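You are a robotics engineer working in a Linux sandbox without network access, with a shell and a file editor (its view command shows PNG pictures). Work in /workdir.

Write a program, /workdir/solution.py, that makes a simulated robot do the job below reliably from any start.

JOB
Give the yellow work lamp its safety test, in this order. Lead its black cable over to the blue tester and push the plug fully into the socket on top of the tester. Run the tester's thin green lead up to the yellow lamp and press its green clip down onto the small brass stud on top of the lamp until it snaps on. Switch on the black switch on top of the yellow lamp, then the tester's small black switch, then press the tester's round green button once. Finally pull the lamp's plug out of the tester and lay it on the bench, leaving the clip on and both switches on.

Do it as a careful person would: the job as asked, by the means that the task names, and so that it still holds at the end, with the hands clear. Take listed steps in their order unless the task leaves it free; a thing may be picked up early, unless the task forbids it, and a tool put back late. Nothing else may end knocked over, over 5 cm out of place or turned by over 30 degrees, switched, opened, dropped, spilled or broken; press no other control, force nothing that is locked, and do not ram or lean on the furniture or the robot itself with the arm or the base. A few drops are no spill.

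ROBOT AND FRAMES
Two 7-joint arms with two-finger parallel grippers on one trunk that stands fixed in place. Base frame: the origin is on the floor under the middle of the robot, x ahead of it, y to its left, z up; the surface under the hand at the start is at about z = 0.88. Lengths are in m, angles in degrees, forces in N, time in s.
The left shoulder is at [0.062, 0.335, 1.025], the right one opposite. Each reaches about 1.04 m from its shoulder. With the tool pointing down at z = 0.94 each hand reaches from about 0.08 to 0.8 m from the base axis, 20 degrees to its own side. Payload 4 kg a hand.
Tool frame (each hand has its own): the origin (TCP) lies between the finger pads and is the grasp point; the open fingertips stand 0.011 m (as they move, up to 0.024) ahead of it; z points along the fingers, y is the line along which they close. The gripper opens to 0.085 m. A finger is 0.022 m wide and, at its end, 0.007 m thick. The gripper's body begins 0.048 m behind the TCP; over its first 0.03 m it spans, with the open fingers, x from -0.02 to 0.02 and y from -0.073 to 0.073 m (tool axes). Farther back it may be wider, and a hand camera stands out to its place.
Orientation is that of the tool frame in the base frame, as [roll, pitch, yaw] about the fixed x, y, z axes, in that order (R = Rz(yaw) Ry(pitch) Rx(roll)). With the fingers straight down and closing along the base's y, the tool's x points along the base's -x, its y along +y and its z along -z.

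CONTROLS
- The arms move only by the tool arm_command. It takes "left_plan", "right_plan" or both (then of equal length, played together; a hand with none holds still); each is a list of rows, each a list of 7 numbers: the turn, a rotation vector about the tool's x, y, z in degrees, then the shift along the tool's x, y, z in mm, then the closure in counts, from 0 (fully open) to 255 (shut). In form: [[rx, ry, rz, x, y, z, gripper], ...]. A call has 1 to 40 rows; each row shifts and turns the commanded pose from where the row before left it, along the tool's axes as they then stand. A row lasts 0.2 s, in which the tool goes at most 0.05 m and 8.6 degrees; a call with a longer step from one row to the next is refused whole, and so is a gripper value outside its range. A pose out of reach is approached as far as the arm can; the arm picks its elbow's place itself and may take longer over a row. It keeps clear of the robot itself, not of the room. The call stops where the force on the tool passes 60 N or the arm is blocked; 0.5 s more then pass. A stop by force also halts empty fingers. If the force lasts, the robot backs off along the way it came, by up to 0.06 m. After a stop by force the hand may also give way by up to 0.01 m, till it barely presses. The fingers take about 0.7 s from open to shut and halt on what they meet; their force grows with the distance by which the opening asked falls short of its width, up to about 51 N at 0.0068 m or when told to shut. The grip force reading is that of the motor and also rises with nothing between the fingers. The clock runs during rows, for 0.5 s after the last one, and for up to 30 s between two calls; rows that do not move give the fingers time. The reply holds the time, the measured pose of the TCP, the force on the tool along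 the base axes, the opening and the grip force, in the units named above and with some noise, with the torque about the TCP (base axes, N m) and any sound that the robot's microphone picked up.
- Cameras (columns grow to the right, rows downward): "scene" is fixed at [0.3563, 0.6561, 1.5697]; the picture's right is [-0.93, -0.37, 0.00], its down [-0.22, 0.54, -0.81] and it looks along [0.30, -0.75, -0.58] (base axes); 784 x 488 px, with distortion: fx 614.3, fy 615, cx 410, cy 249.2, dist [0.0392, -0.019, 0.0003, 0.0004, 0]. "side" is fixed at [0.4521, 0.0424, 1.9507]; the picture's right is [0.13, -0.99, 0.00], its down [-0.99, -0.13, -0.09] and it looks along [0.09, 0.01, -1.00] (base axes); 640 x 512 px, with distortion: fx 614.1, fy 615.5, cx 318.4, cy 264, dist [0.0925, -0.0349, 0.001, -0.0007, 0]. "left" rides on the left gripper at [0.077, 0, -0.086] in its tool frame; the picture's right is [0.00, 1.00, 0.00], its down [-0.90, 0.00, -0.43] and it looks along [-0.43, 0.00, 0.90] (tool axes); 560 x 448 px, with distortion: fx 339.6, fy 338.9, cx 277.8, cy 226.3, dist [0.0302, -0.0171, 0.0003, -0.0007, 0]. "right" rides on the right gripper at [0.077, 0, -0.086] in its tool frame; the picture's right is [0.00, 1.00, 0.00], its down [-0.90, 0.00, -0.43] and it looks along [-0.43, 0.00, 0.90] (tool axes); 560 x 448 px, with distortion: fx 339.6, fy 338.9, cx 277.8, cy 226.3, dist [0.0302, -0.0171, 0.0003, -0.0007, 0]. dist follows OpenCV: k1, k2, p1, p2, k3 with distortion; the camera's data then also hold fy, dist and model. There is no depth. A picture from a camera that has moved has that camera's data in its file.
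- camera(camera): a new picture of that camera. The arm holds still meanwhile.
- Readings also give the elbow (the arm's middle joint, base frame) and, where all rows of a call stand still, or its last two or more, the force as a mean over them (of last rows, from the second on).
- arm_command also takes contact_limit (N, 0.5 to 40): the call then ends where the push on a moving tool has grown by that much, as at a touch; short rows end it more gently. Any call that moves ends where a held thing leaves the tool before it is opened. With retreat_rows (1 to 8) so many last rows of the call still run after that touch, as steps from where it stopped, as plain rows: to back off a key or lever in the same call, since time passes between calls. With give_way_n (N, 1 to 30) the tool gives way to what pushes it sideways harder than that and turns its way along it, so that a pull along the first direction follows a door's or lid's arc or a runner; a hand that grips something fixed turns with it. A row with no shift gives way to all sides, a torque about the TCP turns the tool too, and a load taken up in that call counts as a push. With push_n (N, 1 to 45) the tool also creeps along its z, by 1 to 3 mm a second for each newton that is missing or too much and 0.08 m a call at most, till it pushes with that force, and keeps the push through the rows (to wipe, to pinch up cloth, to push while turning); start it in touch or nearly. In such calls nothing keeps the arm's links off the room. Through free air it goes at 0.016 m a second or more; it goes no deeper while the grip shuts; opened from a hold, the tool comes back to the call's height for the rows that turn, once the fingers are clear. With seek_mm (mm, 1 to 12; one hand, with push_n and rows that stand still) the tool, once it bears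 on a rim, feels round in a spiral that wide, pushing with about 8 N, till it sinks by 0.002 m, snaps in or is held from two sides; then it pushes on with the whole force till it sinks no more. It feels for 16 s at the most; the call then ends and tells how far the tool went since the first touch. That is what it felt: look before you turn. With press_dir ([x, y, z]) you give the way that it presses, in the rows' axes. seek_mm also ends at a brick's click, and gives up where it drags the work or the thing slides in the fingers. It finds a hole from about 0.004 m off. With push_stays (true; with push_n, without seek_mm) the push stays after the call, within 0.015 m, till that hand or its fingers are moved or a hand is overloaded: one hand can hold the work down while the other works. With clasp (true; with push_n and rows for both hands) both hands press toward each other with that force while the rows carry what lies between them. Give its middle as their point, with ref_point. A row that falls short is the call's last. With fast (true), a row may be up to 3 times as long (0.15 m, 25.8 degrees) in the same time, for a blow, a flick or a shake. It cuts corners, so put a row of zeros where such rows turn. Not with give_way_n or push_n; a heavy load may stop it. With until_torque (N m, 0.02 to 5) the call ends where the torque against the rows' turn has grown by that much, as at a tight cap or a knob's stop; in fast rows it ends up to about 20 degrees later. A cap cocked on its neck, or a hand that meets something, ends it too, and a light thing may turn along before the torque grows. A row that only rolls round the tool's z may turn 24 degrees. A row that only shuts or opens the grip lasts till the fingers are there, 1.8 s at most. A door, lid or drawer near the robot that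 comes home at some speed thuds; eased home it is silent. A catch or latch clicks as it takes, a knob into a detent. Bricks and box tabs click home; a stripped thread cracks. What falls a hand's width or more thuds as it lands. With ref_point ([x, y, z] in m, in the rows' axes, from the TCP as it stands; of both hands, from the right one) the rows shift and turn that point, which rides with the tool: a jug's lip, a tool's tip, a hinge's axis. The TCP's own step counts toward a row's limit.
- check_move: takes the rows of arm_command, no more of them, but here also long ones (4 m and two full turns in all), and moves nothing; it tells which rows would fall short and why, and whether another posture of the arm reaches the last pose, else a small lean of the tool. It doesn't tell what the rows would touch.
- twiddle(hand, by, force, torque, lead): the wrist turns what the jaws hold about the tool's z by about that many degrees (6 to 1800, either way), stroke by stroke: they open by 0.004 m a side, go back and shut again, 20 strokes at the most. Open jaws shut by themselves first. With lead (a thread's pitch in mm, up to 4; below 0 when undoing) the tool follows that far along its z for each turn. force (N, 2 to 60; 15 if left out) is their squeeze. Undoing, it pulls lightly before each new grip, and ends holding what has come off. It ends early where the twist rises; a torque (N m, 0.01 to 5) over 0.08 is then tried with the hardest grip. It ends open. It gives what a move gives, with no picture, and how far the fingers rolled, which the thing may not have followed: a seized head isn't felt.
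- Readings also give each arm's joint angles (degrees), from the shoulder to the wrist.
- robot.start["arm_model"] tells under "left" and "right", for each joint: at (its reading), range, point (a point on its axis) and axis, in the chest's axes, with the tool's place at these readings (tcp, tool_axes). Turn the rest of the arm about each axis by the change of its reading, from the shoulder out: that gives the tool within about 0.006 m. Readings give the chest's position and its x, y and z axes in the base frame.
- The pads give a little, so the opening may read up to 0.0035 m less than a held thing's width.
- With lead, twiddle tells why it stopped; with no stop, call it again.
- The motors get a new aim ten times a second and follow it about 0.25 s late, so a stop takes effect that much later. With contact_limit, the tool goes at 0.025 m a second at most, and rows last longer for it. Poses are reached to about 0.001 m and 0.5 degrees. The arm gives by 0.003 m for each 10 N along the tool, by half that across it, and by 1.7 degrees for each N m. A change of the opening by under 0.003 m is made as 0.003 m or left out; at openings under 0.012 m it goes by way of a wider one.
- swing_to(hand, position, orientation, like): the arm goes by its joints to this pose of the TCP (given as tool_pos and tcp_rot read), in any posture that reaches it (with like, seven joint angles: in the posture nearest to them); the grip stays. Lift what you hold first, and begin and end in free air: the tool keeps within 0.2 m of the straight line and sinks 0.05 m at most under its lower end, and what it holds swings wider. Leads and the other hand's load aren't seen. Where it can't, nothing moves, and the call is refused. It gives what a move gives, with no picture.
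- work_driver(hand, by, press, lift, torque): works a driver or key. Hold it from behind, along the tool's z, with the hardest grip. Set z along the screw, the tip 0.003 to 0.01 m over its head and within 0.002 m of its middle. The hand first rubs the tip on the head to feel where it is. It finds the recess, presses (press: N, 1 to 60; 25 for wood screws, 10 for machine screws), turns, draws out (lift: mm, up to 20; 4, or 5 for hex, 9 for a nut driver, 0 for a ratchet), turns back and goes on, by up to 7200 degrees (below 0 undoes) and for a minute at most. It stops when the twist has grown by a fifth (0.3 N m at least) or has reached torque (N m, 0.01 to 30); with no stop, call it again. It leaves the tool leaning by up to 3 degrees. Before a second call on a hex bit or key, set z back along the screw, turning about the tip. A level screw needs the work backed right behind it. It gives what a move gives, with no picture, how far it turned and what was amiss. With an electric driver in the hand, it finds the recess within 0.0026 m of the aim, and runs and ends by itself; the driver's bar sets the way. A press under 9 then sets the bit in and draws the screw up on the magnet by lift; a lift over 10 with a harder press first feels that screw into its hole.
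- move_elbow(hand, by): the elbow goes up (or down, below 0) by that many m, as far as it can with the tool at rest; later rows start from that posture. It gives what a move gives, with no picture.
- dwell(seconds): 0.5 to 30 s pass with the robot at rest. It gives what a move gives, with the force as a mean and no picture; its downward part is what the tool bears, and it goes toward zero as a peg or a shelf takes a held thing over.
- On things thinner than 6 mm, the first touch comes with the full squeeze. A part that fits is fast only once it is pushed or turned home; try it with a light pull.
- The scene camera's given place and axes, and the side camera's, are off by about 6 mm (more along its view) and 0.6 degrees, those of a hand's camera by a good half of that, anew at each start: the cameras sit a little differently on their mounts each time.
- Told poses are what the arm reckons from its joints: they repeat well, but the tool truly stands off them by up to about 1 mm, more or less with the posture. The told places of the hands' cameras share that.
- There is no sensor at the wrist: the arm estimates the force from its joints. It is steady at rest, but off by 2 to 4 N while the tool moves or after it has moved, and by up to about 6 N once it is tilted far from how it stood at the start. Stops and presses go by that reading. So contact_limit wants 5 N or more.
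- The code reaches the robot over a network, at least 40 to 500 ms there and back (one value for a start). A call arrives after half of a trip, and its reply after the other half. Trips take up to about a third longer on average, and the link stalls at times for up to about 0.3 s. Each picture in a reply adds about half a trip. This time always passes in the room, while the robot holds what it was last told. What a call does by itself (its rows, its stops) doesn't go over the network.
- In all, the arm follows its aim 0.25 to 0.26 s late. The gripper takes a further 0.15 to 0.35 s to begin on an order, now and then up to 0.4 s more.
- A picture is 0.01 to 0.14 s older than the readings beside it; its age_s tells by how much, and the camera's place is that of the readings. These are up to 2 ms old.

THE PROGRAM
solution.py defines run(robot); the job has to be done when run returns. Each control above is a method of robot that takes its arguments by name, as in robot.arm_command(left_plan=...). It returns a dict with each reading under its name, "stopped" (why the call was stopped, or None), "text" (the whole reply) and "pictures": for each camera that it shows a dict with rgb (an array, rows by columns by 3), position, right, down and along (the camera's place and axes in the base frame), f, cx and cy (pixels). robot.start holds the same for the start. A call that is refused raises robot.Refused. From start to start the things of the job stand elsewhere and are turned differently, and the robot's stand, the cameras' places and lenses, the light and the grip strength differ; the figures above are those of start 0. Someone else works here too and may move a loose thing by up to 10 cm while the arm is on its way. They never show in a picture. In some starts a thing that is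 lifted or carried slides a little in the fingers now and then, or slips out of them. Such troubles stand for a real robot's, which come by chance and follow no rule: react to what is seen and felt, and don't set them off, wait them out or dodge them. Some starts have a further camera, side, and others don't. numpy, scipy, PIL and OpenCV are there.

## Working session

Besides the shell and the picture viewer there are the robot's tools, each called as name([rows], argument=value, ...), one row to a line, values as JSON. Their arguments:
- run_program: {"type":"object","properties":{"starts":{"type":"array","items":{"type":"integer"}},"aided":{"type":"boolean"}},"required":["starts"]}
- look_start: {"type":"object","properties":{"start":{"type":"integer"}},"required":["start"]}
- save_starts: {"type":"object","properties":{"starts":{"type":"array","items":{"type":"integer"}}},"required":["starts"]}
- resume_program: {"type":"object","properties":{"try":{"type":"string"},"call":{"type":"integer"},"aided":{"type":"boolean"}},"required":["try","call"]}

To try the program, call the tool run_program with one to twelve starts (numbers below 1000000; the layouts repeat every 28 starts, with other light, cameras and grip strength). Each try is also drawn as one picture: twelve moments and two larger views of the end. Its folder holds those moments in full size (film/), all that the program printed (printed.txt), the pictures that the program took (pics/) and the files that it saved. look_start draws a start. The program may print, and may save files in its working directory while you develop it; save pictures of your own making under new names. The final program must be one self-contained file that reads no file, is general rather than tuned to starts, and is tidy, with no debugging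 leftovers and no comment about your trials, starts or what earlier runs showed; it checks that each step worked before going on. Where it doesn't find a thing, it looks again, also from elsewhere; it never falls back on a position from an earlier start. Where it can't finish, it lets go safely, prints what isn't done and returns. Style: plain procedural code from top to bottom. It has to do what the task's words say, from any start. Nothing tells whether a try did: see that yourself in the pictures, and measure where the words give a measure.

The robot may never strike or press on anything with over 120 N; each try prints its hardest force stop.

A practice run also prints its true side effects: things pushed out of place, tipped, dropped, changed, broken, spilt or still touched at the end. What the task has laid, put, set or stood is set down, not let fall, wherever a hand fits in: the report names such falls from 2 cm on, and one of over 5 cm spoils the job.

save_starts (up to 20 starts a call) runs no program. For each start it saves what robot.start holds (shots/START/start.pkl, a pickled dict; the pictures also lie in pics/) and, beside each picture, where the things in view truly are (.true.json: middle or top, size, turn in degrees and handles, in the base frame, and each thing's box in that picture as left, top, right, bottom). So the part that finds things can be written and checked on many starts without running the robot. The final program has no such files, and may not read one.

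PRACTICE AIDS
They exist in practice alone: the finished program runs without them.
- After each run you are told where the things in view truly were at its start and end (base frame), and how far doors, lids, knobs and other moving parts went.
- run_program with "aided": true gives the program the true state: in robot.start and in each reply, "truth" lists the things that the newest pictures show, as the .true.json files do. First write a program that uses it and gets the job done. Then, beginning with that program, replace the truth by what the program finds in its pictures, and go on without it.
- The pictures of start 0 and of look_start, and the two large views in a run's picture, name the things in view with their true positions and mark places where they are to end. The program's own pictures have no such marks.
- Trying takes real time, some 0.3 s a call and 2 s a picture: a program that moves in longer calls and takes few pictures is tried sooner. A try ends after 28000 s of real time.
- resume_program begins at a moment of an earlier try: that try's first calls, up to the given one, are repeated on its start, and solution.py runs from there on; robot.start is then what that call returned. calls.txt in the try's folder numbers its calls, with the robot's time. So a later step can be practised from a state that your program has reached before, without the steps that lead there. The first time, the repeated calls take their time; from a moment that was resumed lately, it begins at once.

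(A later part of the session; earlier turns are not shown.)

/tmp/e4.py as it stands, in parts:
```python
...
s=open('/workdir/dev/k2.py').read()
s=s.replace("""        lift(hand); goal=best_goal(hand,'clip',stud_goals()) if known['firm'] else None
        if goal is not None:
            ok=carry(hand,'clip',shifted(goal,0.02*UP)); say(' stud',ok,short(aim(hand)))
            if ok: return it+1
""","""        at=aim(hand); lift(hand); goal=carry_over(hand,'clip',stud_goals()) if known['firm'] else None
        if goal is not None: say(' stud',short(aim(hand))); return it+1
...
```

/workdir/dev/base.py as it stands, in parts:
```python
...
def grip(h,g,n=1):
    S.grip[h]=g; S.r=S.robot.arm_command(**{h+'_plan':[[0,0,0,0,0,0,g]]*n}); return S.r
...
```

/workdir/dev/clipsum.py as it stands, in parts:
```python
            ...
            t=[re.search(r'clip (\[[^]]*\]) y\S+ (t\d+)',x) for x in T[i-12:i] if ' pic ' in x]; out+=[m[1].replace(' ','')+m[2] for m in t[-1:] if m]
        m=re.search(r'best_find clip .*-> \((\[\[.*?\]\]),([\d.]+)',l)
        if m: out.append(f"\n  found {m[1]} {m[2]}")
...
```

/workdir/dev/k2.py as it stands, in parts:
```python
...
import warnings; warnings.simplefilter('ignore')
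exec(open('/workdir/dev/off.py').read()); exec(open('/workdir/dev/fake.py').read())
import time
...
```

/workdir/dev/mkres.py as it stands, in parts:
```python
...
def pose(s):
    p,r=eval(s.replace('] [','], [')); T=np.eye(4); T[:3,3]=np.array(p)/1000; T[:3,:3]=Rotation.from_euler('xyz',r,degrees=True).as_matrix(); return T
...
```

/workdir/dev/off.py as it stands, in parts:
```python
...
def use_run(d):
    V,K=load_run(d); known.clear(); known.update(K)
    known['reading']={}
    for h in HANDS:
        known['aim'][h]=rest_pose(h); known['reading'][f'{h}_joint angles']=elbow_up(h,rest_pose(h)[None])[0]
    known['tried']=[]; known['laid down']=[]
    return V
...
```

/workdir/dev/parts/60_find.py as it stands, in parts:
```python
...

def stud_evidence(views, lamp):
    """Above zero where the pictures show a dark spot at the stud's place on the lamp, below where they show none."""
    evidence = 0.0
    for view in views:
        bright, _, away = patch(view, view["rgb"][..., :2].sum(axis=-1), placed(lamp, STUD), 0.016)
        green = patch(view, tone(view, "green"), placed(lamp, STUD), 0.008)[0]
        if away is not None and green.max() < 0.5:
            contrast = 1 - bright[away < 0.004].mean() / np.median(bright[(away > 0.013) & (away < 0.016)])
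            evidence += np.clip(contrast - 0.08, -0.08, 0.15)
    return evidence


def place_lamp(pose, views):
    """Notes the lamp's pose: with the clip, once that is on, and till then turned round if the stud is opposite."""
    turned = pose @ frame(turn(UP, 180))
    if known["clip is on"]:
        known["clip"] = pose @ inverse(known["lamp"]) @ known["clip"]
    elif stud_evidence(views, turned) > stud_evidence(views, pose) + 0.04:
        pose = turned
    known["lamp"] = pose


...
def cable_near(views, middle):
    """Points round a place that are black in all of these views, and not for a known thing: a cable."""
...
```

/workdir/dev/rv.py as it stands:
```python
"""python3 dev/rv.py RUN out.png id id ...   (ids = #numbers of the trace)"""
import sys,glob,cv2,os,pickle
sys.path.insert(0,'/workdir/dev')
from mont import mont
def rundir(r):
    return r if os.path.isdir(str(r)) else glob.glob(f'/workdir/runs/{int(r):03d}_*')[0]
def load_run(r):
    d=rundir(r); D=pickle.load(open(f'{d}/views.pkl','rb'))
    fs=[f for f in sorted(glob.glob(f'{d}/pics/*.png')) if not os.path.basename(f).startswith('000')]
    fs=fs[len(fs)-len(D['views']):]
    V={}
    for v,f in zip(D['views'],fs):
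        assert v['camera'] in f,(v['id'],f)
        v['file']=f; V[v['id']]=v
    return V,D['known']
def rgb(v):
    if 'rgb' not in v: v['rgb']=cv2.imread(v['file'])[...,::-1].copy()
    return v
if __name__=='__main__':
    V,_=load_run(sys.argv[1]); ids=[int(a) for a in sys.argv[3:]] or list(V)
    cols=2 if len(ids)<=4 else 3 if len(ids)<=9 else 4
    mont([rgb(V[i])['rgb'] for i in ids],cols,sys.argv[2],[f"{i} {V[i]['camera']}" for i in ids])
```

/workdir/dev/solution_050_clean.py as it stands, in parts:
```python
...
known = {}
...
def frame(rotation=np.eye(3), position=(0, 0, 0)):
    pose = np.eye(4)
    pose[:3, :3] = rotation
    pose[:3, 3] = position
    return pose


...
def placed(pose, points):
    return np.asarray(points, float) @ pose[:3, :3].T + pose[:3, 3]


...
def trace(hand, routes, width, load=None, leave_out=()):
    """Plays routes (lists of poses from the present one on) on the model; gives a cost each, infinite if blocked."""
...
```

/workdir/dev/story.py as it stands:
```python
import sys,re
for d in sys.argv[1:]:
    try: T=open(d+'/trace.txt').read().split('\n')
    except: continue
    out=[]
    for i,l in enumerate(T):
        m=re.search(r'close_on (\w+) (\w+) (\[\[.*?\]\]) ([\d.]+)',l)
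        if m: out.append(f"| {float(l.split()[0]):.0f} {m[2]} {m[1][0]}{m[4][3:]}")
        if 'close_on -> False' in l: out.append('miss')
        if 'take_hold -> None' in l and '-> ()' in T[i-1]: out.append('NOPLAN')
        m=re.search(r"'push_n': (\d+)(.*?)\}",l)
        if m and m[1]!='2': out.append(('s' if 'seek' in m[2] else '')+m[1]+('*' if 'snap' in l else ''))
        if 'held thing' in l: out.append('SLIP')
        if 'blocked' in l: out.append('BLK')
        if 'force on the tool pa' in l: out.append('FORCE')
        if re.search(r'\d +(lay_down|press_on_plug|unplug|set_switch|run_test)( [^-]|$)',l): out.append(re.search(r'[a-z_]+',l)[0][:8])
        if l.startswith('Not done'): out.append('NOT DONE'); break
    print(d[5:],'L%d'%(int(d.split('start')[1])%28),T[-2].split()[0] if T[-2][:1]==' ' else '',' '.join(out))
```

View /tmp/a.png

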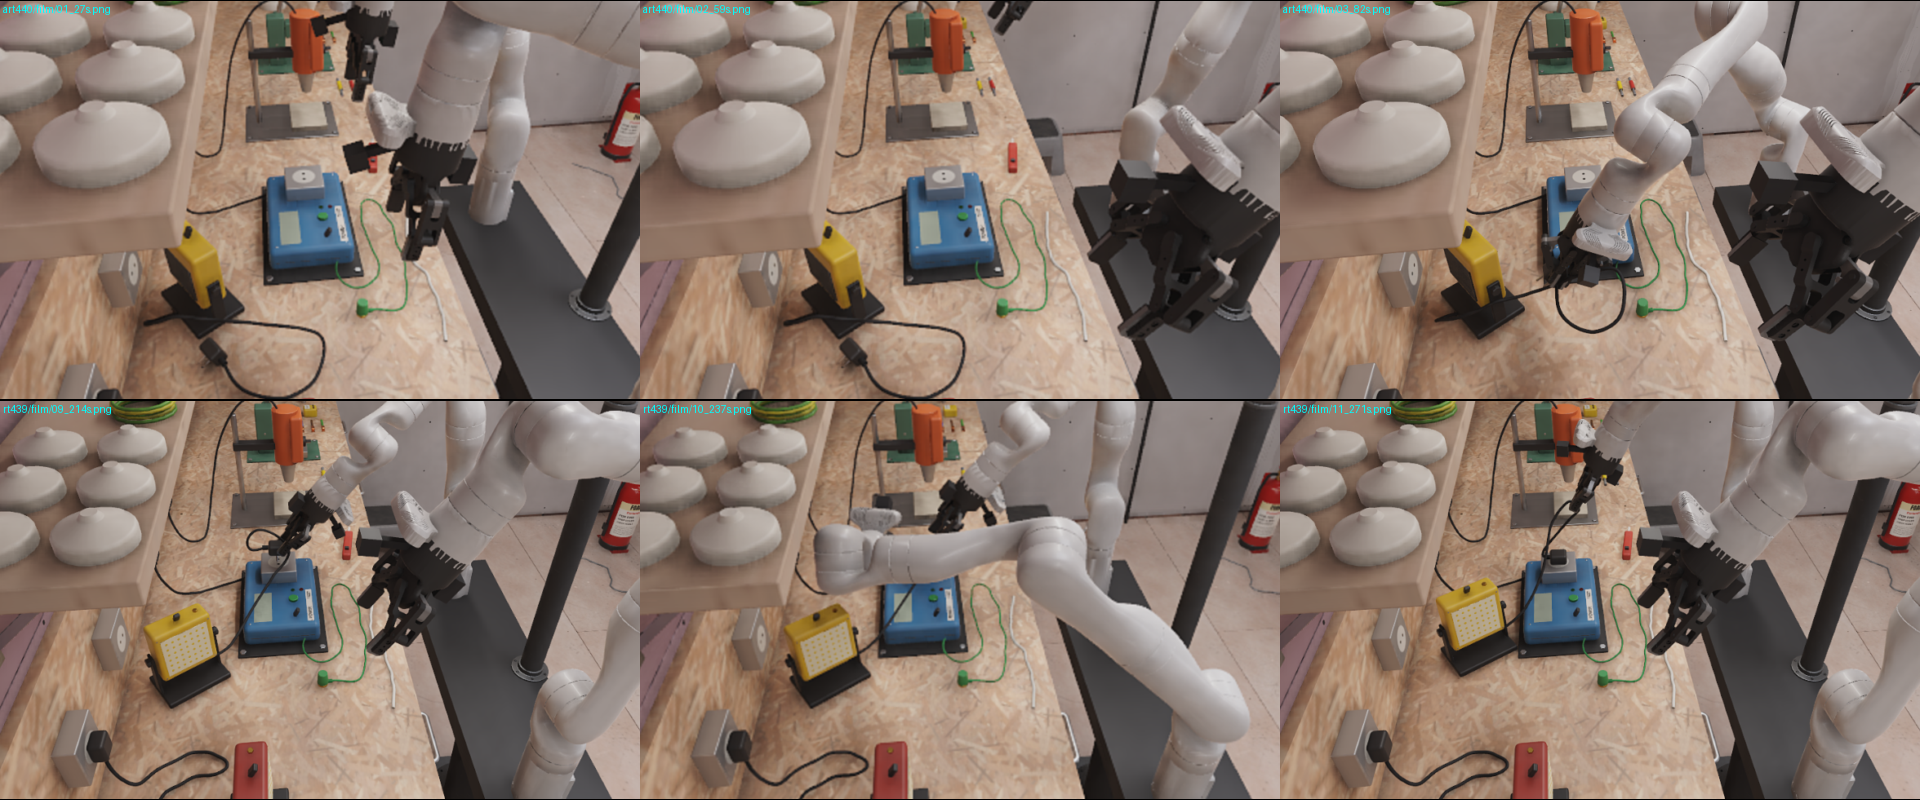

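```bash
cd /workdir && python3 - <<'E'
from PIL import Image, ImageDraw
import glob,os
def pics(d):
    cams=[(int(l.split()[0]),float(l.split()[1])) for l in open(d+'/calls.txt') if l[0].isdigit() and l.split()[3]=='camera']
    ps=[p for p in sorted(glob.glob(d+'/pics/*.png')) if not os.path.basename(p).startswith('000')]
    return list(zip(cams,ps))
cells=[]
for (n,t),p in pics('runs/057_start440'):
    if 27<=n<=42 and 'side' not in p:
        im=Image.open(p).convert('RGB'); im.thumbnail((660,520)); ImageDraw.Draw(im).text((3,3),f'#{n} {t}s {p[-9:]}',fill=(0,255,255)); cells.append(im)
W=Image.new('RGB',(1980,450*-(-len(cells)//3)))
for i,im in enumerate(cells): W.paste(im,(660*(i%3),450*(i//3)))
W.save('/tmp/a.png')
E
for r in runs/0*; do [ -f $r/trace.txt ] && grep -E "w 0\.00[3-7]" $r/trace.txt | head -1 | cut -c1-60 | sed "s|^|$r |"; done | tail -30; grep -n "def hand_balls" -A30 dev/parts/20_arm.py
```

```text
runs/013_start26  162.4      #81 arm_c L 1  [526.8, 181.8, 1081.4] [150.0, -0
runs/016_start9  157.2      #73 arm_c L 1  [504.7, 297.3, 1081.7] [-149.6, -
runs/031_start61  168.2      #80 arm_c L 1  [423.1, 343.8, 1082.5] [150.5, -0
runs/035_start119  202.1      #89 arm_c L 1  [555.2, 290.4, 1084.2] [150.1, -0
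runs/035_start121  181.5      #80 arm_c L 1  [506.4, 303.4, 1081.7] [-150.3, 0
runs/038_start336  160.9      #77 arm_c L 1  [614.6, 229.1, 1083.5] [-149.5, -
runs/038_start342  188.2      #75 arm_c L 1  [489.3, 372.8, 1081.9] [150.0, -0
runs/039_start354  178.3      #79 arm_c L 1  [549.4, 259.6, 1081.8] [-150.2, 0
runs/039_start357  179.9      #81 arm_c L 1  [414.0, 301.3, 1081.9] [-150.0, 0
runs/039_start362  180.0      #81 arm_c L 1  [528.1, 182.6, 1081.3] [149.7, 0.
runs/057_start439  250.2    #103 arm_c R 27  [549.6, -194.4, 1079.0] [180.0, -
74:def hand_balls(width):
75-    """Balls (x, y, z, radius) in the tool frame that cover the hand at this opening."""
76-    tip, half = tip_reach(width), width / 2
77-    finger = [(x, half + 0.004, tip - back, 0.004) for x in (-0.007, 0.007) for back in (0.004, 0.016, 0.03)]
78-    finger += [(0, half + 0.013, tip - 0.036, 0.014), (0, 0.5 * half + 0.028, tip - 0.058, 0.02),
79-               (0, 0.25 * half + 0.042, -0.07, 0.021), (0.06, 0.027, -0.172, 0.034), (-0.048, 0.01, -0.1, 0.021)]
80-    body = [(0, 0, -0.075, 0.032), (0, 0, -0.11, 0.042), (0.083, 0, -0.098, 0.025), (-0.048, 0, -0.125, 0.027)]
81-    body += [(0, 0, z, 0.048) for z in (-0.15, -0.19, -0.23, -0.27)]
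82-    return np.array(finger + [(x, -y, z, radius) for x, y, z, radius in finger] + body)
83-
84-
85-def arm_balls(tool, points, width, load=None):
86-    """Centres and radii of balls that cover hand, load and arm, for stacks of postures."""
87-    balls = hand_balls(width) if load is None else np.vstack([hand_balls(width), load])
88-    centres = [balls[:, :3] @ tool[:, :3, :3].transpose(0, 2, 1) + tool[:, None, :3, 3]]
89-    radii = [balls[:, 3]]
90-    upper_arm, forearm = (0.055, 0.05, 0.05, 0.05, 0.055, 0.07), (0.06, 0.047, 0.045, 0.05, 0.06)
91-    for first, last, sizes in ((1, 3, upper_arm), (3, 5, forearm)):
92-        share = np.linspace(0, 1, len(sizes) + 1)[1:, None]
93-        centres.append(points[:, None, first] * (1 - share) + points[:, None, last] * share)
94-        radii.append(sizes)
95-    return np.concatenate(centres, axis=1), np.concatenate(radii)
```

View /tmp/a.png

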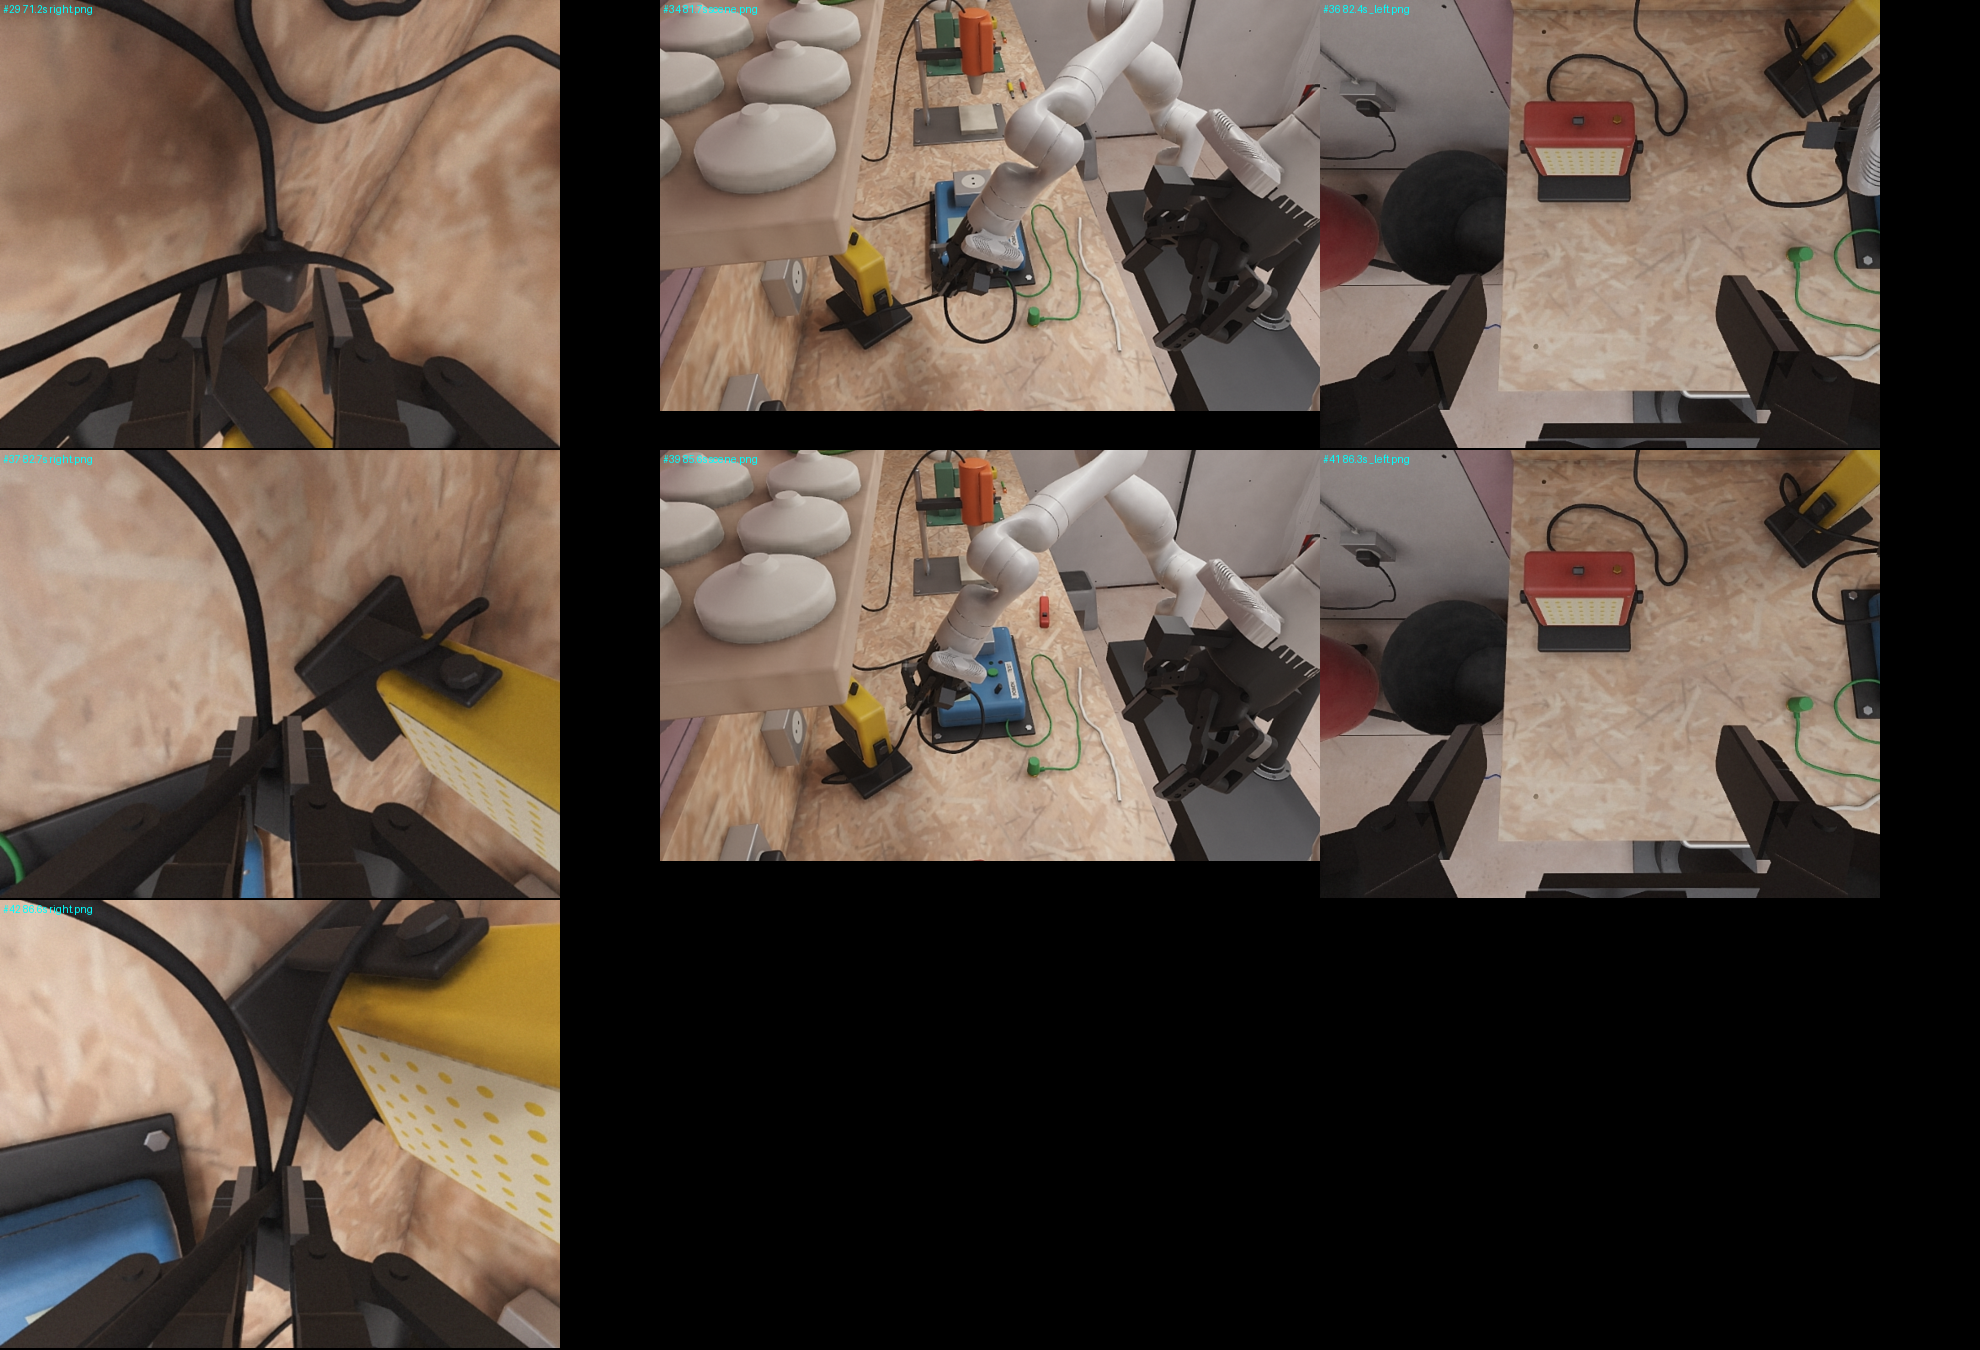

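```bash
cd /workdir && sed -n '/^def cable_near/,/^def lever_is_over/p' dev/parts/60_find.py; python3 dev/story.py $(for d in runs/*_start*; do s=${d##*start}; if [ $((s % 28)) -eq 20 -o $((s % 28)) -eq 19 ]; then echo $d; fi; done) | sort -k2,2 | cut -c1-200; for d in runs/*_start*; do s=${d##*start}; if [ $((s % 28)) -eq 20 ]; then [ -f $d/trace.txt ] && echo $d $(grep -m2 "close_on [lr]" $d/trace.txt | cut -c1-100); fi; done
```

```text
def cable_near(views, middle):
    """Points round a place that are black in all of these views, and not for a known thing: a cable."""
    steps = np.arange(-0.06, 0.061, 0.003)
    heights = np.arange(max(BENCH_Z + 0.003, middle[2] - 0.03), middle[2] + 0.07, 0.003)
    points = np.array([grid(middle[0] + steps, middle[1] + steps, height) for height in heights])
    dark = boxes_of("plate", "foot", "yoke", "switch", "plug")
    if "plug" in known:
        dark.append(box(known["plug"], (-0.008, -0.055, -0.008), (0.008, 0.0, 0.009)))
    black = len(views) > 1
    for view in views:
        pixels = project(view, points.reshape(len(heights), -1, 3))
        black = black & (sample(cv2.dilate(tone(view, "black"), np.ones((3, 3))), pixels) > 0.5)
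    points = points.reshape(len(heights), -1, 3)[black]
    for view in views:
        origin = view["pose"][:3, 3]
        points = points[~hidden(origin, origin + 3 * (points - origin), view["screens"] + dark)]
    return points


def places_for(name, views, count):
    """Where these views suggest the plug or the clip: on the bench, on the tester, in the socket or on the lamp."""
    size, heights = (0.036, (0.018, 0.031, 0.08, 0.109)) if name == "plug" else (0.022, (0.016, 0.076, 0.19))
    solids = boxes_of("head", "foot", "yoke", "plate", "tester", "socket", "button", "outlet", "gun", "wall")
    places = likely_places(views, SHAPES[name][0], BENCH_Z + np.array(heights), (size, size), count, solids)
    return [place[:3, 3] for place in places if np.linalg.norm(place[:3, 3] - placed(known["tester"], BUTTON)) > 0.03]


def socket_goals():
    """The plug's two poses in the socket, each with a cost; its cable had better leave toward the wall."""
    return [(known["tester"] @ frame(turn(UP, yaw), PLUG_HOME), cost) for yaw, cost in ((90, 0), (-90, 4))]


def above_home(pose):
    return pose[2, 3] - placed(known["tester"], PLUG_HOME)[2]


def seated(pose):
    """The plug's pose when it is home, the same way round as this one."""
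    return min((goal for goal, _ in socket_goals()), key=lambda goal: turn_between(goal, pose))


def on_bench(plug):
    return plug[2, 3] < BENCH_Z + 0.037


def plug_in_socket():
    """Whether the plug, as last seen, stands with its pins in the socket."""
    plug = known.get("plug")
    return plug is not None and distance_between(plug, seated(plug)) < 0.017 and turn_between(plug, seated(plug)) < 25


def socket_is_filled(views):
    """Whether it is black where the top of a seated plug would be; that holds also with the cable lying across."""
    top = placed(known["tester"], PLUG_HOME + PLUG_HALF * UP)
    patches = [patch(view, tone(view, "black"), top, 0.011) for view in views]
    shares = [np.mean(black > 0.3) for black, _, away in patches if away is not None]
    return len(shares) > 0 and min(shares) > 0.8


def two_more_views(hand, place, views):
    """Adds close views of a place: the very first from above, and each other one from well aside of those so far."""
    def apart(ways):
        sights = [view["pose"][:3, 3] - place for view in views]
        return sum((np.maximum(42 - angle_between(ways, sight), 0) / 12) ** 2 for sight in sights)

    for _ in range(2):
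        view = look_at(hand, place, 0.2, apart if views else from_above)
        if view is None:
            break
        views = views + [view]
    return views


def follow(views, colour, start, steps):
    """Points a centimetre apart on a cable of this colour, from the two of start on: the best of many smooth courses.

    Where a view shows a broad patch of that colour, or nothing, the cable may or may not run.
    """
    shades, disc = [np.clip(tone(view, colour), 0, 1) for view in views], np.ones((17, 17))
    strands = [cv2.GaussianBlur(shade - 0.55 * cv2.morphologyEx(shade, cv2.MORPH_OPEN, disc), (0, 0), 1.5)
               for shade in shades]
    bends = np.array(list(itertools.product((-0.35, 0, 0.35), repeat=3)))
    courses, scores = np.array([start]), np.zeros(1)
    for _ in range(steps):
        ways = unit(courses[:, -1] - courses[:, -2])[:, None]
        onward = unit(ways + bends + known["random"].normal(0, 0.08, (len(ways), len(bends), 3)))
        ahead, seen = courses[:, -1, None] + 0.01 * onward, []
        for view, strand in zip(views, strands):
            pixels = project(view, ahead)
            clear = in_picture(view, pixels) & ~hidden(view["pose"][:3, 3], ahead, view["screens"])
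            seen.append(np.where(clear, sample(strand, pixels), 0.4))
        height = ahead[..., 2] - BENCH_Z
        unlikely = (angle_between(ways, onward) / 42) ** 2 + 0.5 * onward[..., 2] ** 2 + 6 * height + 2 * (height < 0)
        totals = (scores[:, None] + np.mean(seen, axis=0) + np.min(seen, axis=0) - unlikely).ravel()
        ahead, order = ahead.reshape(-1, 3), np.argsort(-totals)
        best = order[np.sort(np.unique(np.round(ahead[order] / 0.002), axis=0, return_index=True)[1])[:300]]
        courses, scores = np.concatenate([courses[best // len(bends)], ahead[best, None]], axis=1), totals[best]
    return courses[0]


def measure_winding(views):
    """Notes how far the black cable winds round the plug on its way to the lamp, anticlockwise from above."""
    plug = known["plug"]
    course = follow(views, "black", placed(plug, [(0, -0.024, 0.001), (0, -0.034, 0.001)]), 24)
    bearings = bearing(np.vstack([course, known["lamp"][:3, 3]]) - plug[:3, 3])
    known["winding"] = wrapped(np.diff(bearings)).sum()


def map_cable(hand, name, views):
    """Notes where the cables run near a thing; beside the clip, a third view tells that more exactly."""
    middle = known[name][:3, 3]
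    if name == "clip":
        known["lead"] = follow(views, "green", placed(known[name], [(0, -0.01, -0.0103), (0, -0.02, -0.0103)]), 5)
    else:
        measure_winding(views)
    known["cable"] = cable_near(views, middle)
    if name == "clip" and len(views) == 2 and np.sum(np.linalg.norm(known["cable"] - middle, axis=1) < 0.04) > 10:
        across = unit(np.cross(*(view["pose"][:3, 3] - middle for view in views)))
        third = look_at(hand, middle, 0.22, lambda ways: (np.maximum(0.55 - np.abs(ways @ across), 0) / 0.12) ** 2,
                        unseen=(name,))
        if third:
            known["cable"] = cable_near(views + [third], middle)


def best_find(name, views, place, radius):
    """The best pose that these views give the plug or the clip near a place, clear of other things, and its score."""
    best, best_score = frame(position=place), 0.0
    for near in places_for(name, views, 3) if views else []:
        if math.dist(near[:2], place[:2]) < radius and best_score < 0.68:
            pose, score = pose_in(views, name, near)
            if score > best_score and room_at(pose[:3, 3], obstacles()) > 0.005:
                best, best_score = pose, score
    return best, best_score


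def look_closely(name, place, least_score, allowance=0.0, widely=True):
    """Places the plug or the clip from close views of a place; tells whether it is there.

    Its fit needs that score, less the allowance if it lies right at the place. What shows only near the rim of the
    pictures is followed up with new ones, and so is a doubtful fit.
    """
    hand = nearer_hand(place)
    want_fingers(hand, OPEN)
    if distance_between(aim(other_hand(hand)), frame(position=place)) < 0.35:
        park(other_hand(hand))
    views = two_more_views(hand, place, [])
    in_socket = name == "plug" and socket_is_filled(views)
    pose, score = best_find(name, views, place, 0.16 if widely else 0.06)
    away = math.dist(pose[:3, 3], place)
    needed = 0.62 if in_socket else least_score - allowance * np.clip((0.1 - away) / 0.06, 0, 1)
    promising = score > (needed if in_socket else needed - 0.12)
    if promising and away > 0.06 and widely:
        return look_closely(name, pose[:3, 3], least_score, 0.05, False)
    if promising and score < 0.6:
        views = two_more_views(hand, pose[:3, 3], views)
        pose, score = best_find(name, views, pose[:3, 3], 0.06)
        needed = min(needed, least_score - 0.045 * (len(views) - 2))
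    if score > needed:
        known[name] = pose
    elif in_socket:
        fits = [fit(views, SHAPES[name], goal, (0.001, 0.001, 0.005, 2, 2, 2)) for goal, _ in socket_goals()]
        known[name] = max(fits, key=lambda entry: entry[1])[0]
    if name == "plug" and plug_in_socket():
        known[name] = shifted(seated(known[name]), above_home(known[name]) * UP)
    if name in known:
        map_cable(hand, name, views)
    return name in known


def find_loose(name):
    """Finds the plug or the clip: where it was last, else by the views of the whole bench, else by new ones."""
    least_score, shifts = 0.55, (None, 0.0, 0.05)
    if name in known:
        if look_closely(name, known.pop(name)[:3, 3], least_score, 0.17):
            return True
        shifts = (0.0, 0.05, -0.03)
    for shift in shifts:
        if shift is not None:
            survey(shift)
        if any(look_closely(name, place, least_score) for place in places_for(name, known["survey"], 4)[:3]):
            return True
        least_score -= 0.07
    return False


def lever_is_over(view, pivot, presumed=False):
013_start19 L19  25 45 BLK NOT DONE
016_start19 L19 153.5 25 45* BLK 18 30 s20* NOT DONE
017_start19 L19 282.9 | 53 plug l36 25 45* BLK | 133 clip l22 18 30 s20* run_test unplug | 234 plug r36 lay_down
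018_start19 L19 114.2 | 52 plug l36 25 45* NOT DONE
028_start47 L19 355.5 | 46 plug l36 25 45* | 112 clip l22 18 30 s20* run_test unplug | 206 plug r36 lay_down
029_start75 L19  | 66 plug l36 25 45 BLK press_on 25 45 press_on 25 45 unplug | 176 plug r36 lay_down | 644 plug r10 lay_down | 1030 plug r36 SLIP miss | 1071 plug r40 25 45* | 1161 clip l22 18* run_t
035_start131 L19  | 56 plug l36 s15 25 45 BLK press_on 25 45 FORCE press_on 25 45 unplug | 157 plug r36 miss | 200 plug r36 lay_down | 317 plug r36 SLIP miss | 380 plug l36 miss | 437 plug l36 miss | 
036_start159 L19 441.9 | 55 plug l36 miss NOPLAN NOPLAN NOPLAN NOPLAN NOPLAN NOPLAN NOPLAN NOPLAN NOPLAN NOPLAN NOPLAN NOT DONE
037_start187 L19 246.8 | 60 plug l36 lay_down | 195 plug r36 25 45* NOT DONE
037_start215 L19 279.9 | 64 plug l36 lay_down | 213 plug r36 25 45* NOT DONE
037_start243 L19 256.9 | 60 plug l36 lay_down | 187 plug r36 s15 25 45* NOT DONE
037_start271 L19 278.7 | 60 plug l36 lay_down | 175 plug l36 miss | 208 plug r36 25 45 press_on 25 45* NOT DONE
037_start299 L19 200.6 | 58 plug l36 miss | 116 plug l40 25 45 BLK press_on 25 45* NOT DONE
037_start327 L19 275.6 | 81 plug l36 lay_down | 217 plug l36 25 45 BLK NOT DONE
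039_start355 L19 531.9 | 68 plug l36 lay_down | 168 plug r36 miss | 212 plug r36 miss | 247 plug l40 s15 25 45 | 328 clip l22 18 30 s20* run_test unplug | 440 plug r36 lay_down
039_start383 L19 595.1 | 61 plug l36 lay_down | 174 plug r36 miss | 233 plug r36 miss | 274 plug l40 s15 25 45 press_on 25 45* | 382 clip l22 18 30 s20* run_test unplug | 502 plug r36 lay_down
057_start439 L19 271.2 | 68 plug l36 lay_down | 181 plug r36 25 45 press_on 25 45* BLK NOT DONE
013_start20 L20  NOPLAN NOPLAN NOPLAN NOPLAN NOPLAN NOPLAN NOPLAN NOT DONE
016_start20 L20 256.3 miss miss miss miss miss miss miss miss miss NOT DONE
017_start20 L20  | 60 plug r10 miss | 91 plug l36 miss NOPLAN | 128 plug r10 lay_down | 366 plug r40 lay_down | 595 plug r40 lay_down | 761 plug r40 lay_down NOT DONE
018_start20 L20 446.9 | 59 plug r10 miss | 97 plug r10 miss | 127 plug l10 lay_down | 238 plug r10 lay_down | 340 plug l10 lay_down | 399 plug l40 25 45* BLK NOT DONE
028_start48 L20 341.9 | 60 plug r10 lay_down NOT DONE
029_start76 L20 356.1 | 68 plug r10 miss | 101 plug l40 25 45 | 183 clip r22 18 30* run_test unplug | 296 plug r36 lay_down
035_start132 L20 500.0 | 65 plug r10 miss | 97 plug l10 lay_down | 168 plug r36 lay_down | 235 plug r40 s15 25 45 press_on 25 45* FORCE | 346 clip r22 18 30* run_test unplug | 448 plug r36 lay_down
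036_start160 L20 331.8 | 66 plug r10 miss | 101 plug l40 s15 25 45 BLK press_on 25 45* | 191 clip r22 18 30* run_test unplug | 291 plug r36 lay_down
037_start188 L20 171.1 | 86 plug l40 s15 25 45 BLK press_on 25 45 press_on 25 45* NOT DONE
057_start440 L20 537.2 | 71 plug r10 lay_down | 270 plug r10 lay_down FORCE | 469 plug r36 25 45* NOT DONE
runs/013_start20
runs/016_start20 58.8 close_on right plug [[-16.8, -8.9, 22.2] [177.2, 40.4, -156.5]] [[-18.8, 0.0, 22.4] [180.0 90.8 close_on left plug [[-24.1, -9.0, 13.9] [-162.0, -60.0, -0.0]] [[-25.3, 0.0, 14.6] [180.0,
runs/017_start20 59.7 close_on right plug [[-12.7, -35.0, 13.7] [-135.0, 0.0, -90.0]] 0.010 90.8 close_on left plug [[-0.0, -7.8, 13.5] [180.0, -30.0, 90.0]] 0.036
runs/018_start20 58.8 close_on right plug [[-12.7, -35.0, 13.7] [-135.0, 0.0, -90.0]] 0.010 97.2 close_on right plug [[-8.4, -41.1, 15.6] [-148.4, 17.2, -79.7]] 0.010
runs/028_start48 60.4 close_on right plug [[-8.4, -41.1, 15.6] [-148.4, 17.2, -79.7]] 0.010
runs/029_start76 67.5 close_on right plug [[-8.4, -41.1, 15.6] [-148.4, 17.2, -79.7]] 0.010 101.2 close_on left plug [[-25.3, 0.0, 14.6] [180.0, -60.0, 0.0]] 0.040
runs/035_start132 65.2 close_on right plug [[-8.4, -41.1, 15.6] [-148.4, 17.2, -79.7]] 0.010 96.8 close_on left plug [[-15.5, -35.0, 10.0] [120.0, 0.0, 90.0]] 0.010
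runs/036_start160 65.8 close_on right plug [[-8.4, -41.1, 15.6] [-148.4, 17.2, -79.7]] 0.010 101.3 close_on left plug [[-25.3, 0.0, 14.6] [180.0, -60.0, 0.0]] 0.040
runs/037_start188 85.8 close_on left plug [[-18.8, 0.0, 22.4] [180.0, -40.0, 0.0]] 0.040
runs/057_start440 71.0 close_on right plug [[-8.4, -41.1, 15.6] [-148.4, 17.2, -79.7]] 0.010 270.1 close_on right plug [[13.2, -46.5, -2.5] [-78.4, 9.6, 51.0]] 0.010
```

```bash
cd /workdir && cat dev/off.py | head -60; echo ------; cat dev/grips.py | head -50; tail -8 dev/trace.py; for r in runs/0{35,36,37,38,39,4*,5*}_*; do [ -f $r/views.pkl ] && s=${r##*start} && echo -n "$((s % 28)):${r#runs/} "; done | tr ' ' '\n' | sort -V | tr '\n' ' '; df -h /workdir | tail -1
```

```text
import sys,os,pickle; sys.path.insert(0,'/workdir/dev')
import numpy as np
from rv import load_run, rgb
src=''.join(open('/workdir/dev/parts/'+f).read() for f in sorted(os.listdir('/workdir/dev/parts')) if f.endswith('.py')); exec(src)
def use_run(d):
    V,K=load_run(d); known.clear(); known.update(K)
    known['reading']={}
    for h in HANDS:
        known['aim'][h]=rest_pose(h); known['reading'][f'{h}_joint angles']=elbow_up(h,rest_pose(h)[None])[0]
    known['tried']=[]; known['laid down']=[]
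    return V
def short(x): return f"[{np.round(x[:3, 3] * 1000, 1).tolist()} {np.round(Rotation.from_matrix(x[:3, :3]).as_euler('xyz', degrees=True), 1).tolist()}]"
def why(hand,pose,width,leave=()):
    q=elbow_up(hand,pose[None]); tool,p,_=arm_chain(hand,q); c,r=arm_balls(tool,p,width)
    best=min(((box_distance(b,c)[0]-r).min(),n,int((box_distance(b,c)[0]-r).argmin())) for n,b in named_boxes().items() if n not in leave)
    return f"wrist {np.linalg.norm(pose[:3,3]-WRIST_TO_TCP*pose[:3,2]-shoulder(hand)):.3f} q {np.round(q[0]).astype(int).tolist()} room {best[0]:.3f} {best[1]} ball {best[2]}"
def overlay(vs,name,poses,out,size=70,z=4):
    rows=[]
    for v in vs:
        c=np.clip(project(v,poses[0][:3,3]).astype(int),0,np.array(v['rgb'].shape[1::-1])-1); ims=[]
        for im in (v['rgb'],np.repeat((np.clip(tone(v,SHAPES[name][0]),0,1)*255).astype(np.uint8)[...,None],3,2)):
            im=cv2.copyMakeBorder(im,size,size,size,size,0)[c[1]:c[1]+2*size,c[0]:c[0]+2*size]; im=cv2.resize(im,None,fx=z,fy=z,interpolation=cv2.INTER_CUBIC)
            for p,col in zip(poses,((255,0,0),(0,255,0),(0,128,255))):
                pts,_=outline(v,SHAPES[name][1],p,3.0)
                for q in project(v,placed(p,pts)): cv2.circle(im,tuple(((q-c+size+0.5)*z).astype(int)),2,col,-1)
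            ims.append(im)
        rows.append(np.vstack(ims))
    cv2.imwrite(out,np.hstack(rows)[...,::-1])
------
import sys,re,glob
for d in sys.argv[1:]:
    L=open(d+'/trace.txt').read().splitlines(); out=[]; truth=''
    for i,l in enumerate(L):
        m=re.search(r'pic \w+ plug (\[[^]]*\]) y([-\d.]+) t(\d+)',l)
        if m: truth=f"{m[1].replace(' ','')} y{float(m[2]):.0f} t{m[3]}"
        m=re.search(r'^ *([\d.]+) +close_on (left|right) (plug|clip) \[(\[[^]]*\]) (\[[^]]*\])\] ([\d.]+)',l)
        if m:
            res=next(x for x in L[i:] if 'close_on ->' in x).split('->')[1].split()[0]
            w=[re.search(r' w ([\d.]+)',x)[1] for x in L[i:i+8] if re.search(r'arm_c \w 1 ',x)][:1]
            kind={'0.036':'SIDES','0.040':'ENDS','0.010':'NECK','0.022':'clip'}[m[6]]
            out.append(f"  {float(m[1]):.0f}s {m[2][0]} {kind} {m[5].replace(' ','').replace('.0','') if kind!='clip' else ''} w{w} {res}  {truth if kind!='clip' else ''}")
        m=re.search(r'(insert_plug|snap_clip|lay_down|press_on_plug|pull_plug|push_plug_home) -> (\w+)',l)
        if m and out: out[-1]+=f" {m[1].split('_')[0]}:{m[2][0]}"
        if 'plan_carry' in l and l.rstrip().endswith('()'): out.append('  no plan '+truth)
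        if re.search(r'survey( [-\d.]+)?$',l) and out: out[-1]+=' S'
    print(d); print('\n'.join(out))
    return v
_run = run
def run(robot):
    try: _run(_Spy(robot))
    finally:
        open('trace.txt', 'w').write("\n".join(_LINES) + "\n")
        keep = lambda v: {k: x for k, x in v.items() if k not in ('black', 'yellow', 'green', 'blue', 'red', 'rgb')}
        pickle.dump({'views': [keep(v) for v in LOG['views']], 'known': {k: x for k, x in known.items() if k not in ('robot', 'survey', 'reading')}}, open('views.pkl', 'wb'))
0:038_start336 1:038_start337 2:038_start338 3:035_start115 3:036_start143 3:037_start171 3:039_start339 4:036_start144 4:037_start172 5:035_start117 5:038_start341 6:035_start118 6:037_start174 6:038_start342 7:035_start119 7:038_start343 8:035_start120 8:038_start344 9:035_start121 9:038_start345 10:035_start122 10:036_start150 10:039_start346 10:040_start346 10:041_start346 10:043_start150 11:035_start123 11:036_start151 11:037_start179 12:036_start152 12:039_start348 12:048_start404 12:049_start404 13:038_start349 14:038_start350 15:035_start127 15:036_start155 15:037_start183 15:045_start379 15:055_start435 15:056_start127 15:056_start379 15:056_start435 15:057_start127 15:057_start155 15:057_start435 16:035_start128 16:038_start352 16:042_start352 17:038_start353 18:039_start354 19:035_start131 19:036_start159 19:037_start187 19:037_start215 19:037_start243 19:037_start271 19:037_start299 19:037_start327 19:039_start355 19:039_start383 19:057_start439 20:035_start132 20:036_start160 20:037_start188 20:057_start440 21:039_start357 22:036_start162 23:039_start359 24:036_start164 24:039_start360 25:039_start361 26:036_start166 26:039_start362 27:036_start167 27:039_start363 /dev/vda        252G  7.2G   74G   9% /
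```

```bash
cd /workdir && cat dev/rv.py; cat > /tmp/thread.py <<'E'
"""First plug grip of each traced run: rebuilds the cable map and shows it with the chosen grip."""
import sys,re,warnings; warnings.simplefilter('ignore')
exec(open('/workdir/dev/off.py').read())
def P(s):
    a,b=eval(s.replace('] [','],[')); return frame(Rotation.from_euler('xyz',b,degrees=True).as_matrix(),np.array(a)/1000)
def state(d,nth=0,name='plug'):
    V=use_run(d); T=open(d+'/trace.txt').read().split('\n')
    i=[k for k,l in enumerate(T) if re.search(rf'close_on (left|right) {name}',l)][nth]
    m=re.search(r'close_on (\w+) \w+ (\[\[.*?\]\]) ([\d.]+)',T[i]); hand,grip,width=m[1],P(m[2]),float(m[3])
    j=[k for k in range(i) if re.search(rf'map_cable \w+ {name}',T[k])][-1]
    ids=[int(x) for x in re.findall(r'v(\d+)',T[j])]
    if '..' in T[j]: ids=[int(x) for x in re.findall(r'#(\d+) pic',' '.join(T[:j]))][-int(re.search(r'\.\.(\d+)',T[j])[1]):]
    bf=[l for l in T[:j] if 'best_find' in l][-1]; pose=P(re.search(r'-> \((\[\[.*?\]\])',bf)[1])
    lamps=[l for l in T[:j] if 'stud_evidence' in l][-2:]
    known['lamp']=P(re.search(r'(\[\[.*?\]\]) ->',max(lamps,key=lambda l:float(l.split('->')[1].split()[0])))[1])
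    known[name]=pose; views=[getv(V,d,k) for k in ids]
    known['winding']=float(([re.search(r'WINDING (\S+)',l)[1] for l in T[:i] if 'WINDING' in l] or [0])[-1])
    known['clip']=frame(position=placed(known['tester'],(-0.08,0.315,0.017))); known['clip is on']=False
    known['cable']=cable_near(views,pose[:3,3])
    pre=getv(V,d,int(re.search(r'#(\d+) pic',T[i+1])[1]))
    return hand,grip,width,views,pre
def getv(V,d,k):
    v=V[k] if isinstance(V,dict) else next(x for x in V if x['id']==k)
    if 'rgb' not in v: v['rgb']=rgb(v)
    return v
E
sed -n 1,82p dev/parts/50_camera.py
```

```text
"""python3 dev/rv.py RUN out.png id id ...   (ids = #numbers of the trace)"""
import sys,glob,cv2,os,pickle
sys.path.insert(0,'/workdir/dev')
from mont import mont
def rundir(r):
    return r if os.path.isdir(str(r)) else glob.glob(f'/workdir/runs/{int(r):03d}_*')[0]
def load_run(r):
    d=rundir(r); D=pickle.load(open(f'{d}/views.pkl','rb'))
    fs=[f for f in sorted(glob.glob(f'{d}/pics/*.png')) if not os.path.basename(f).startswith('000')]
    fs=fs[len(fs)-len(D['views']):]
    V={}
    for v,f in zip(D['views'],fs):
        assert v['camera'] in f,(v['id'],f)
        v['file']=f; V[v['id']]=v
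    return V,D['known']
def rgb(v):
    if 'rgb' not in v: v['rgb']=cv2.imread(v['file'])[...,::-1].copy()
    return v
if __name__=='__main__':
    V,_=load_run(sys.argv[1]); ids=[int(a) for a in sys.argv[3:]] or list(V)
    cols=2 if len(ids)<=4 else 3 if len(ids)<=9 else 4
    mont([rgb(V[i])['rgb'] for i in ids],cols,sys.argv[2],[f"{i} {V[i]['camera']}" for i in ids])


# ---------------------------------------------------------------- cameras

def take_picture(camera):
    """A new view: the picture, the camera's corrected pose and, for a hand camera, the hand's state."""
    picture = call("camera", camera=camera)["pictures"][camera]
    view = {"camera": camera, "fy": picture["f"], "dist": np.zeros(5), **picture}
    view["told"] = frame(unit([view["right"], view["down"], view["along"]]).T, view["position"])
    view["pose"] = view["told"] @ known["mount error"].get(camera, np.eye(4))
    view["screens"] = [screen for hand in HANDS for screen in hand_boxes(hand, camera)]
    if camera in HANDS:
        view["tool"] = measured(camera)
    if camera not in known["gain"]:
        balance(view)
    return view


def project(view, points):
    local = (np.asarray(points, float) - view["pose"][:3, 3]) @ view["pose"][:3, :3]
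    depth = np.maximum(local[..., 2], 1e-3)
    x, y = np.clip(local[..., 0] / depth, -1.5, 1.5), np.clip(local[..., 1] / depth, -1.5, 1.5)
    k1, k2, p1, p2, k3 = view["dist"]
    square = x * x + y * y
    scale = 1 + square * (k1 + square * (k2 + square * k3))
    across = x * scale + 2 * p1 * x * y + p2 * (square + 2 * x * x)
    down = y * scale + p1 * (square + 2 * y * y) + 2 * p2 * x * y
    return np.stack([view["f"] * across + view["cx"], view["fy"] * down + view["cy"]], axis=-1)


def camera_rays(view, pixels):
    """Directions of these pixels in the camera's own axes."""
    lens = np.array([[view["f"], 0, view["cx"]], [0, view["fy"], view["cy"]], [0, 0, 1]])
    flat = cv2.undistortPoints(np.asarray(pixels, float).reshape(-1, 1, 2), lens, np.array(view["dist"], float))
    return unit(np.c_[flat[:, 0], np.ones(len(flat))])


def on_plane(pose, rays, height):
    """Where rays from a camera pose meet a level plane."""
    rays = rays @ pose[:3, :3].T
    return pose[:3, 3] + rays * ((height - pose[2, 3]) / rays[:, 2])[:, None]


def sample(image, pixels):
    """Image values at a grid or list of pixel positions; zero outside the picture."""
    grid = np.asarray(pixels, np.float32).reshape(len(pixels), -1, 2)
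    return cv2.remap(np.asarray(image, np.float32), grid[..., 0], grid[..., 1], cv2.INTER_LINEAR)


def viewing_pose(target, distance, heading, tilt, roll=0.0):
    """The tool pose from which the hand camera has target in clear view, just beyond the fingertips."""
    pose = tool_pose(target, heading, tilt, roll)
    return shifted(pose, -pose[:3, :3] @ (CAMERA_PLACE + distance * CAMERA_SIGHT))


def calibrate(hand, views):
    """Finds how the hand camera sits on its mount, from the grain of the bench as seen from several poses."""
    finder = cv2.SIFT_create(1500, contrastThreshold=0.008)
    features = []
    for view in views:
        spots, looks = finder.detectAndCompute(cv2.cvtColor(view["rgb"], cv2.COLOR_RGB2GRAY), None)
        features.append((camera_rays(view, [spot.pt for spot in spots]), looks))
    pairs = []
    for first, second in itertools.combinations(range(len(views)), 2):
        matches = cv2.BFMatcher(crossCheck=True).match(features[first][1], features[second][1])
        rays = features[first][0][[m.queryIdx for m in matches]], features[second][0][[m.trainIdx for m in matches]]
        gap = on_plane(views[first]["told"], rays[0], BENCH_Z) - on_plane(views[second]["told"], rays[1], BENCH_Z)
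        close = np.linalg.norm(gap, axis=1) < 0.02
        pairs.append((views[first]["told"], rays[0][close], views[second]["told"], rays[1][close]))

    def misfit(guess):
        error, height = small_move(guess[:6]), BENCH_Z + guess[6]
        gaps = [(on_plane(one @ error, rays, height) - on_plane(two @ error, others, height))[:, :2].ravel()
                for one, rays, two, others in pairs]
        return np.concatenate(gaps + [guess * [0.1, 0.1, 0.1, 0.05, 0.05, 0.05, 0.2]])

    guess = np.zeros(7)
    for scale in (0.004, 0.0015, 0.0005):
        guess = least_squares(misfit, guess, loss="cauchy", f_scale=scale, x_scale=0.001).x
    known["mount error"][hand] = small_move(guess[:6])
    for view in views:
        view["pose"] = view["told"] @ known["mount error"][hand]
```

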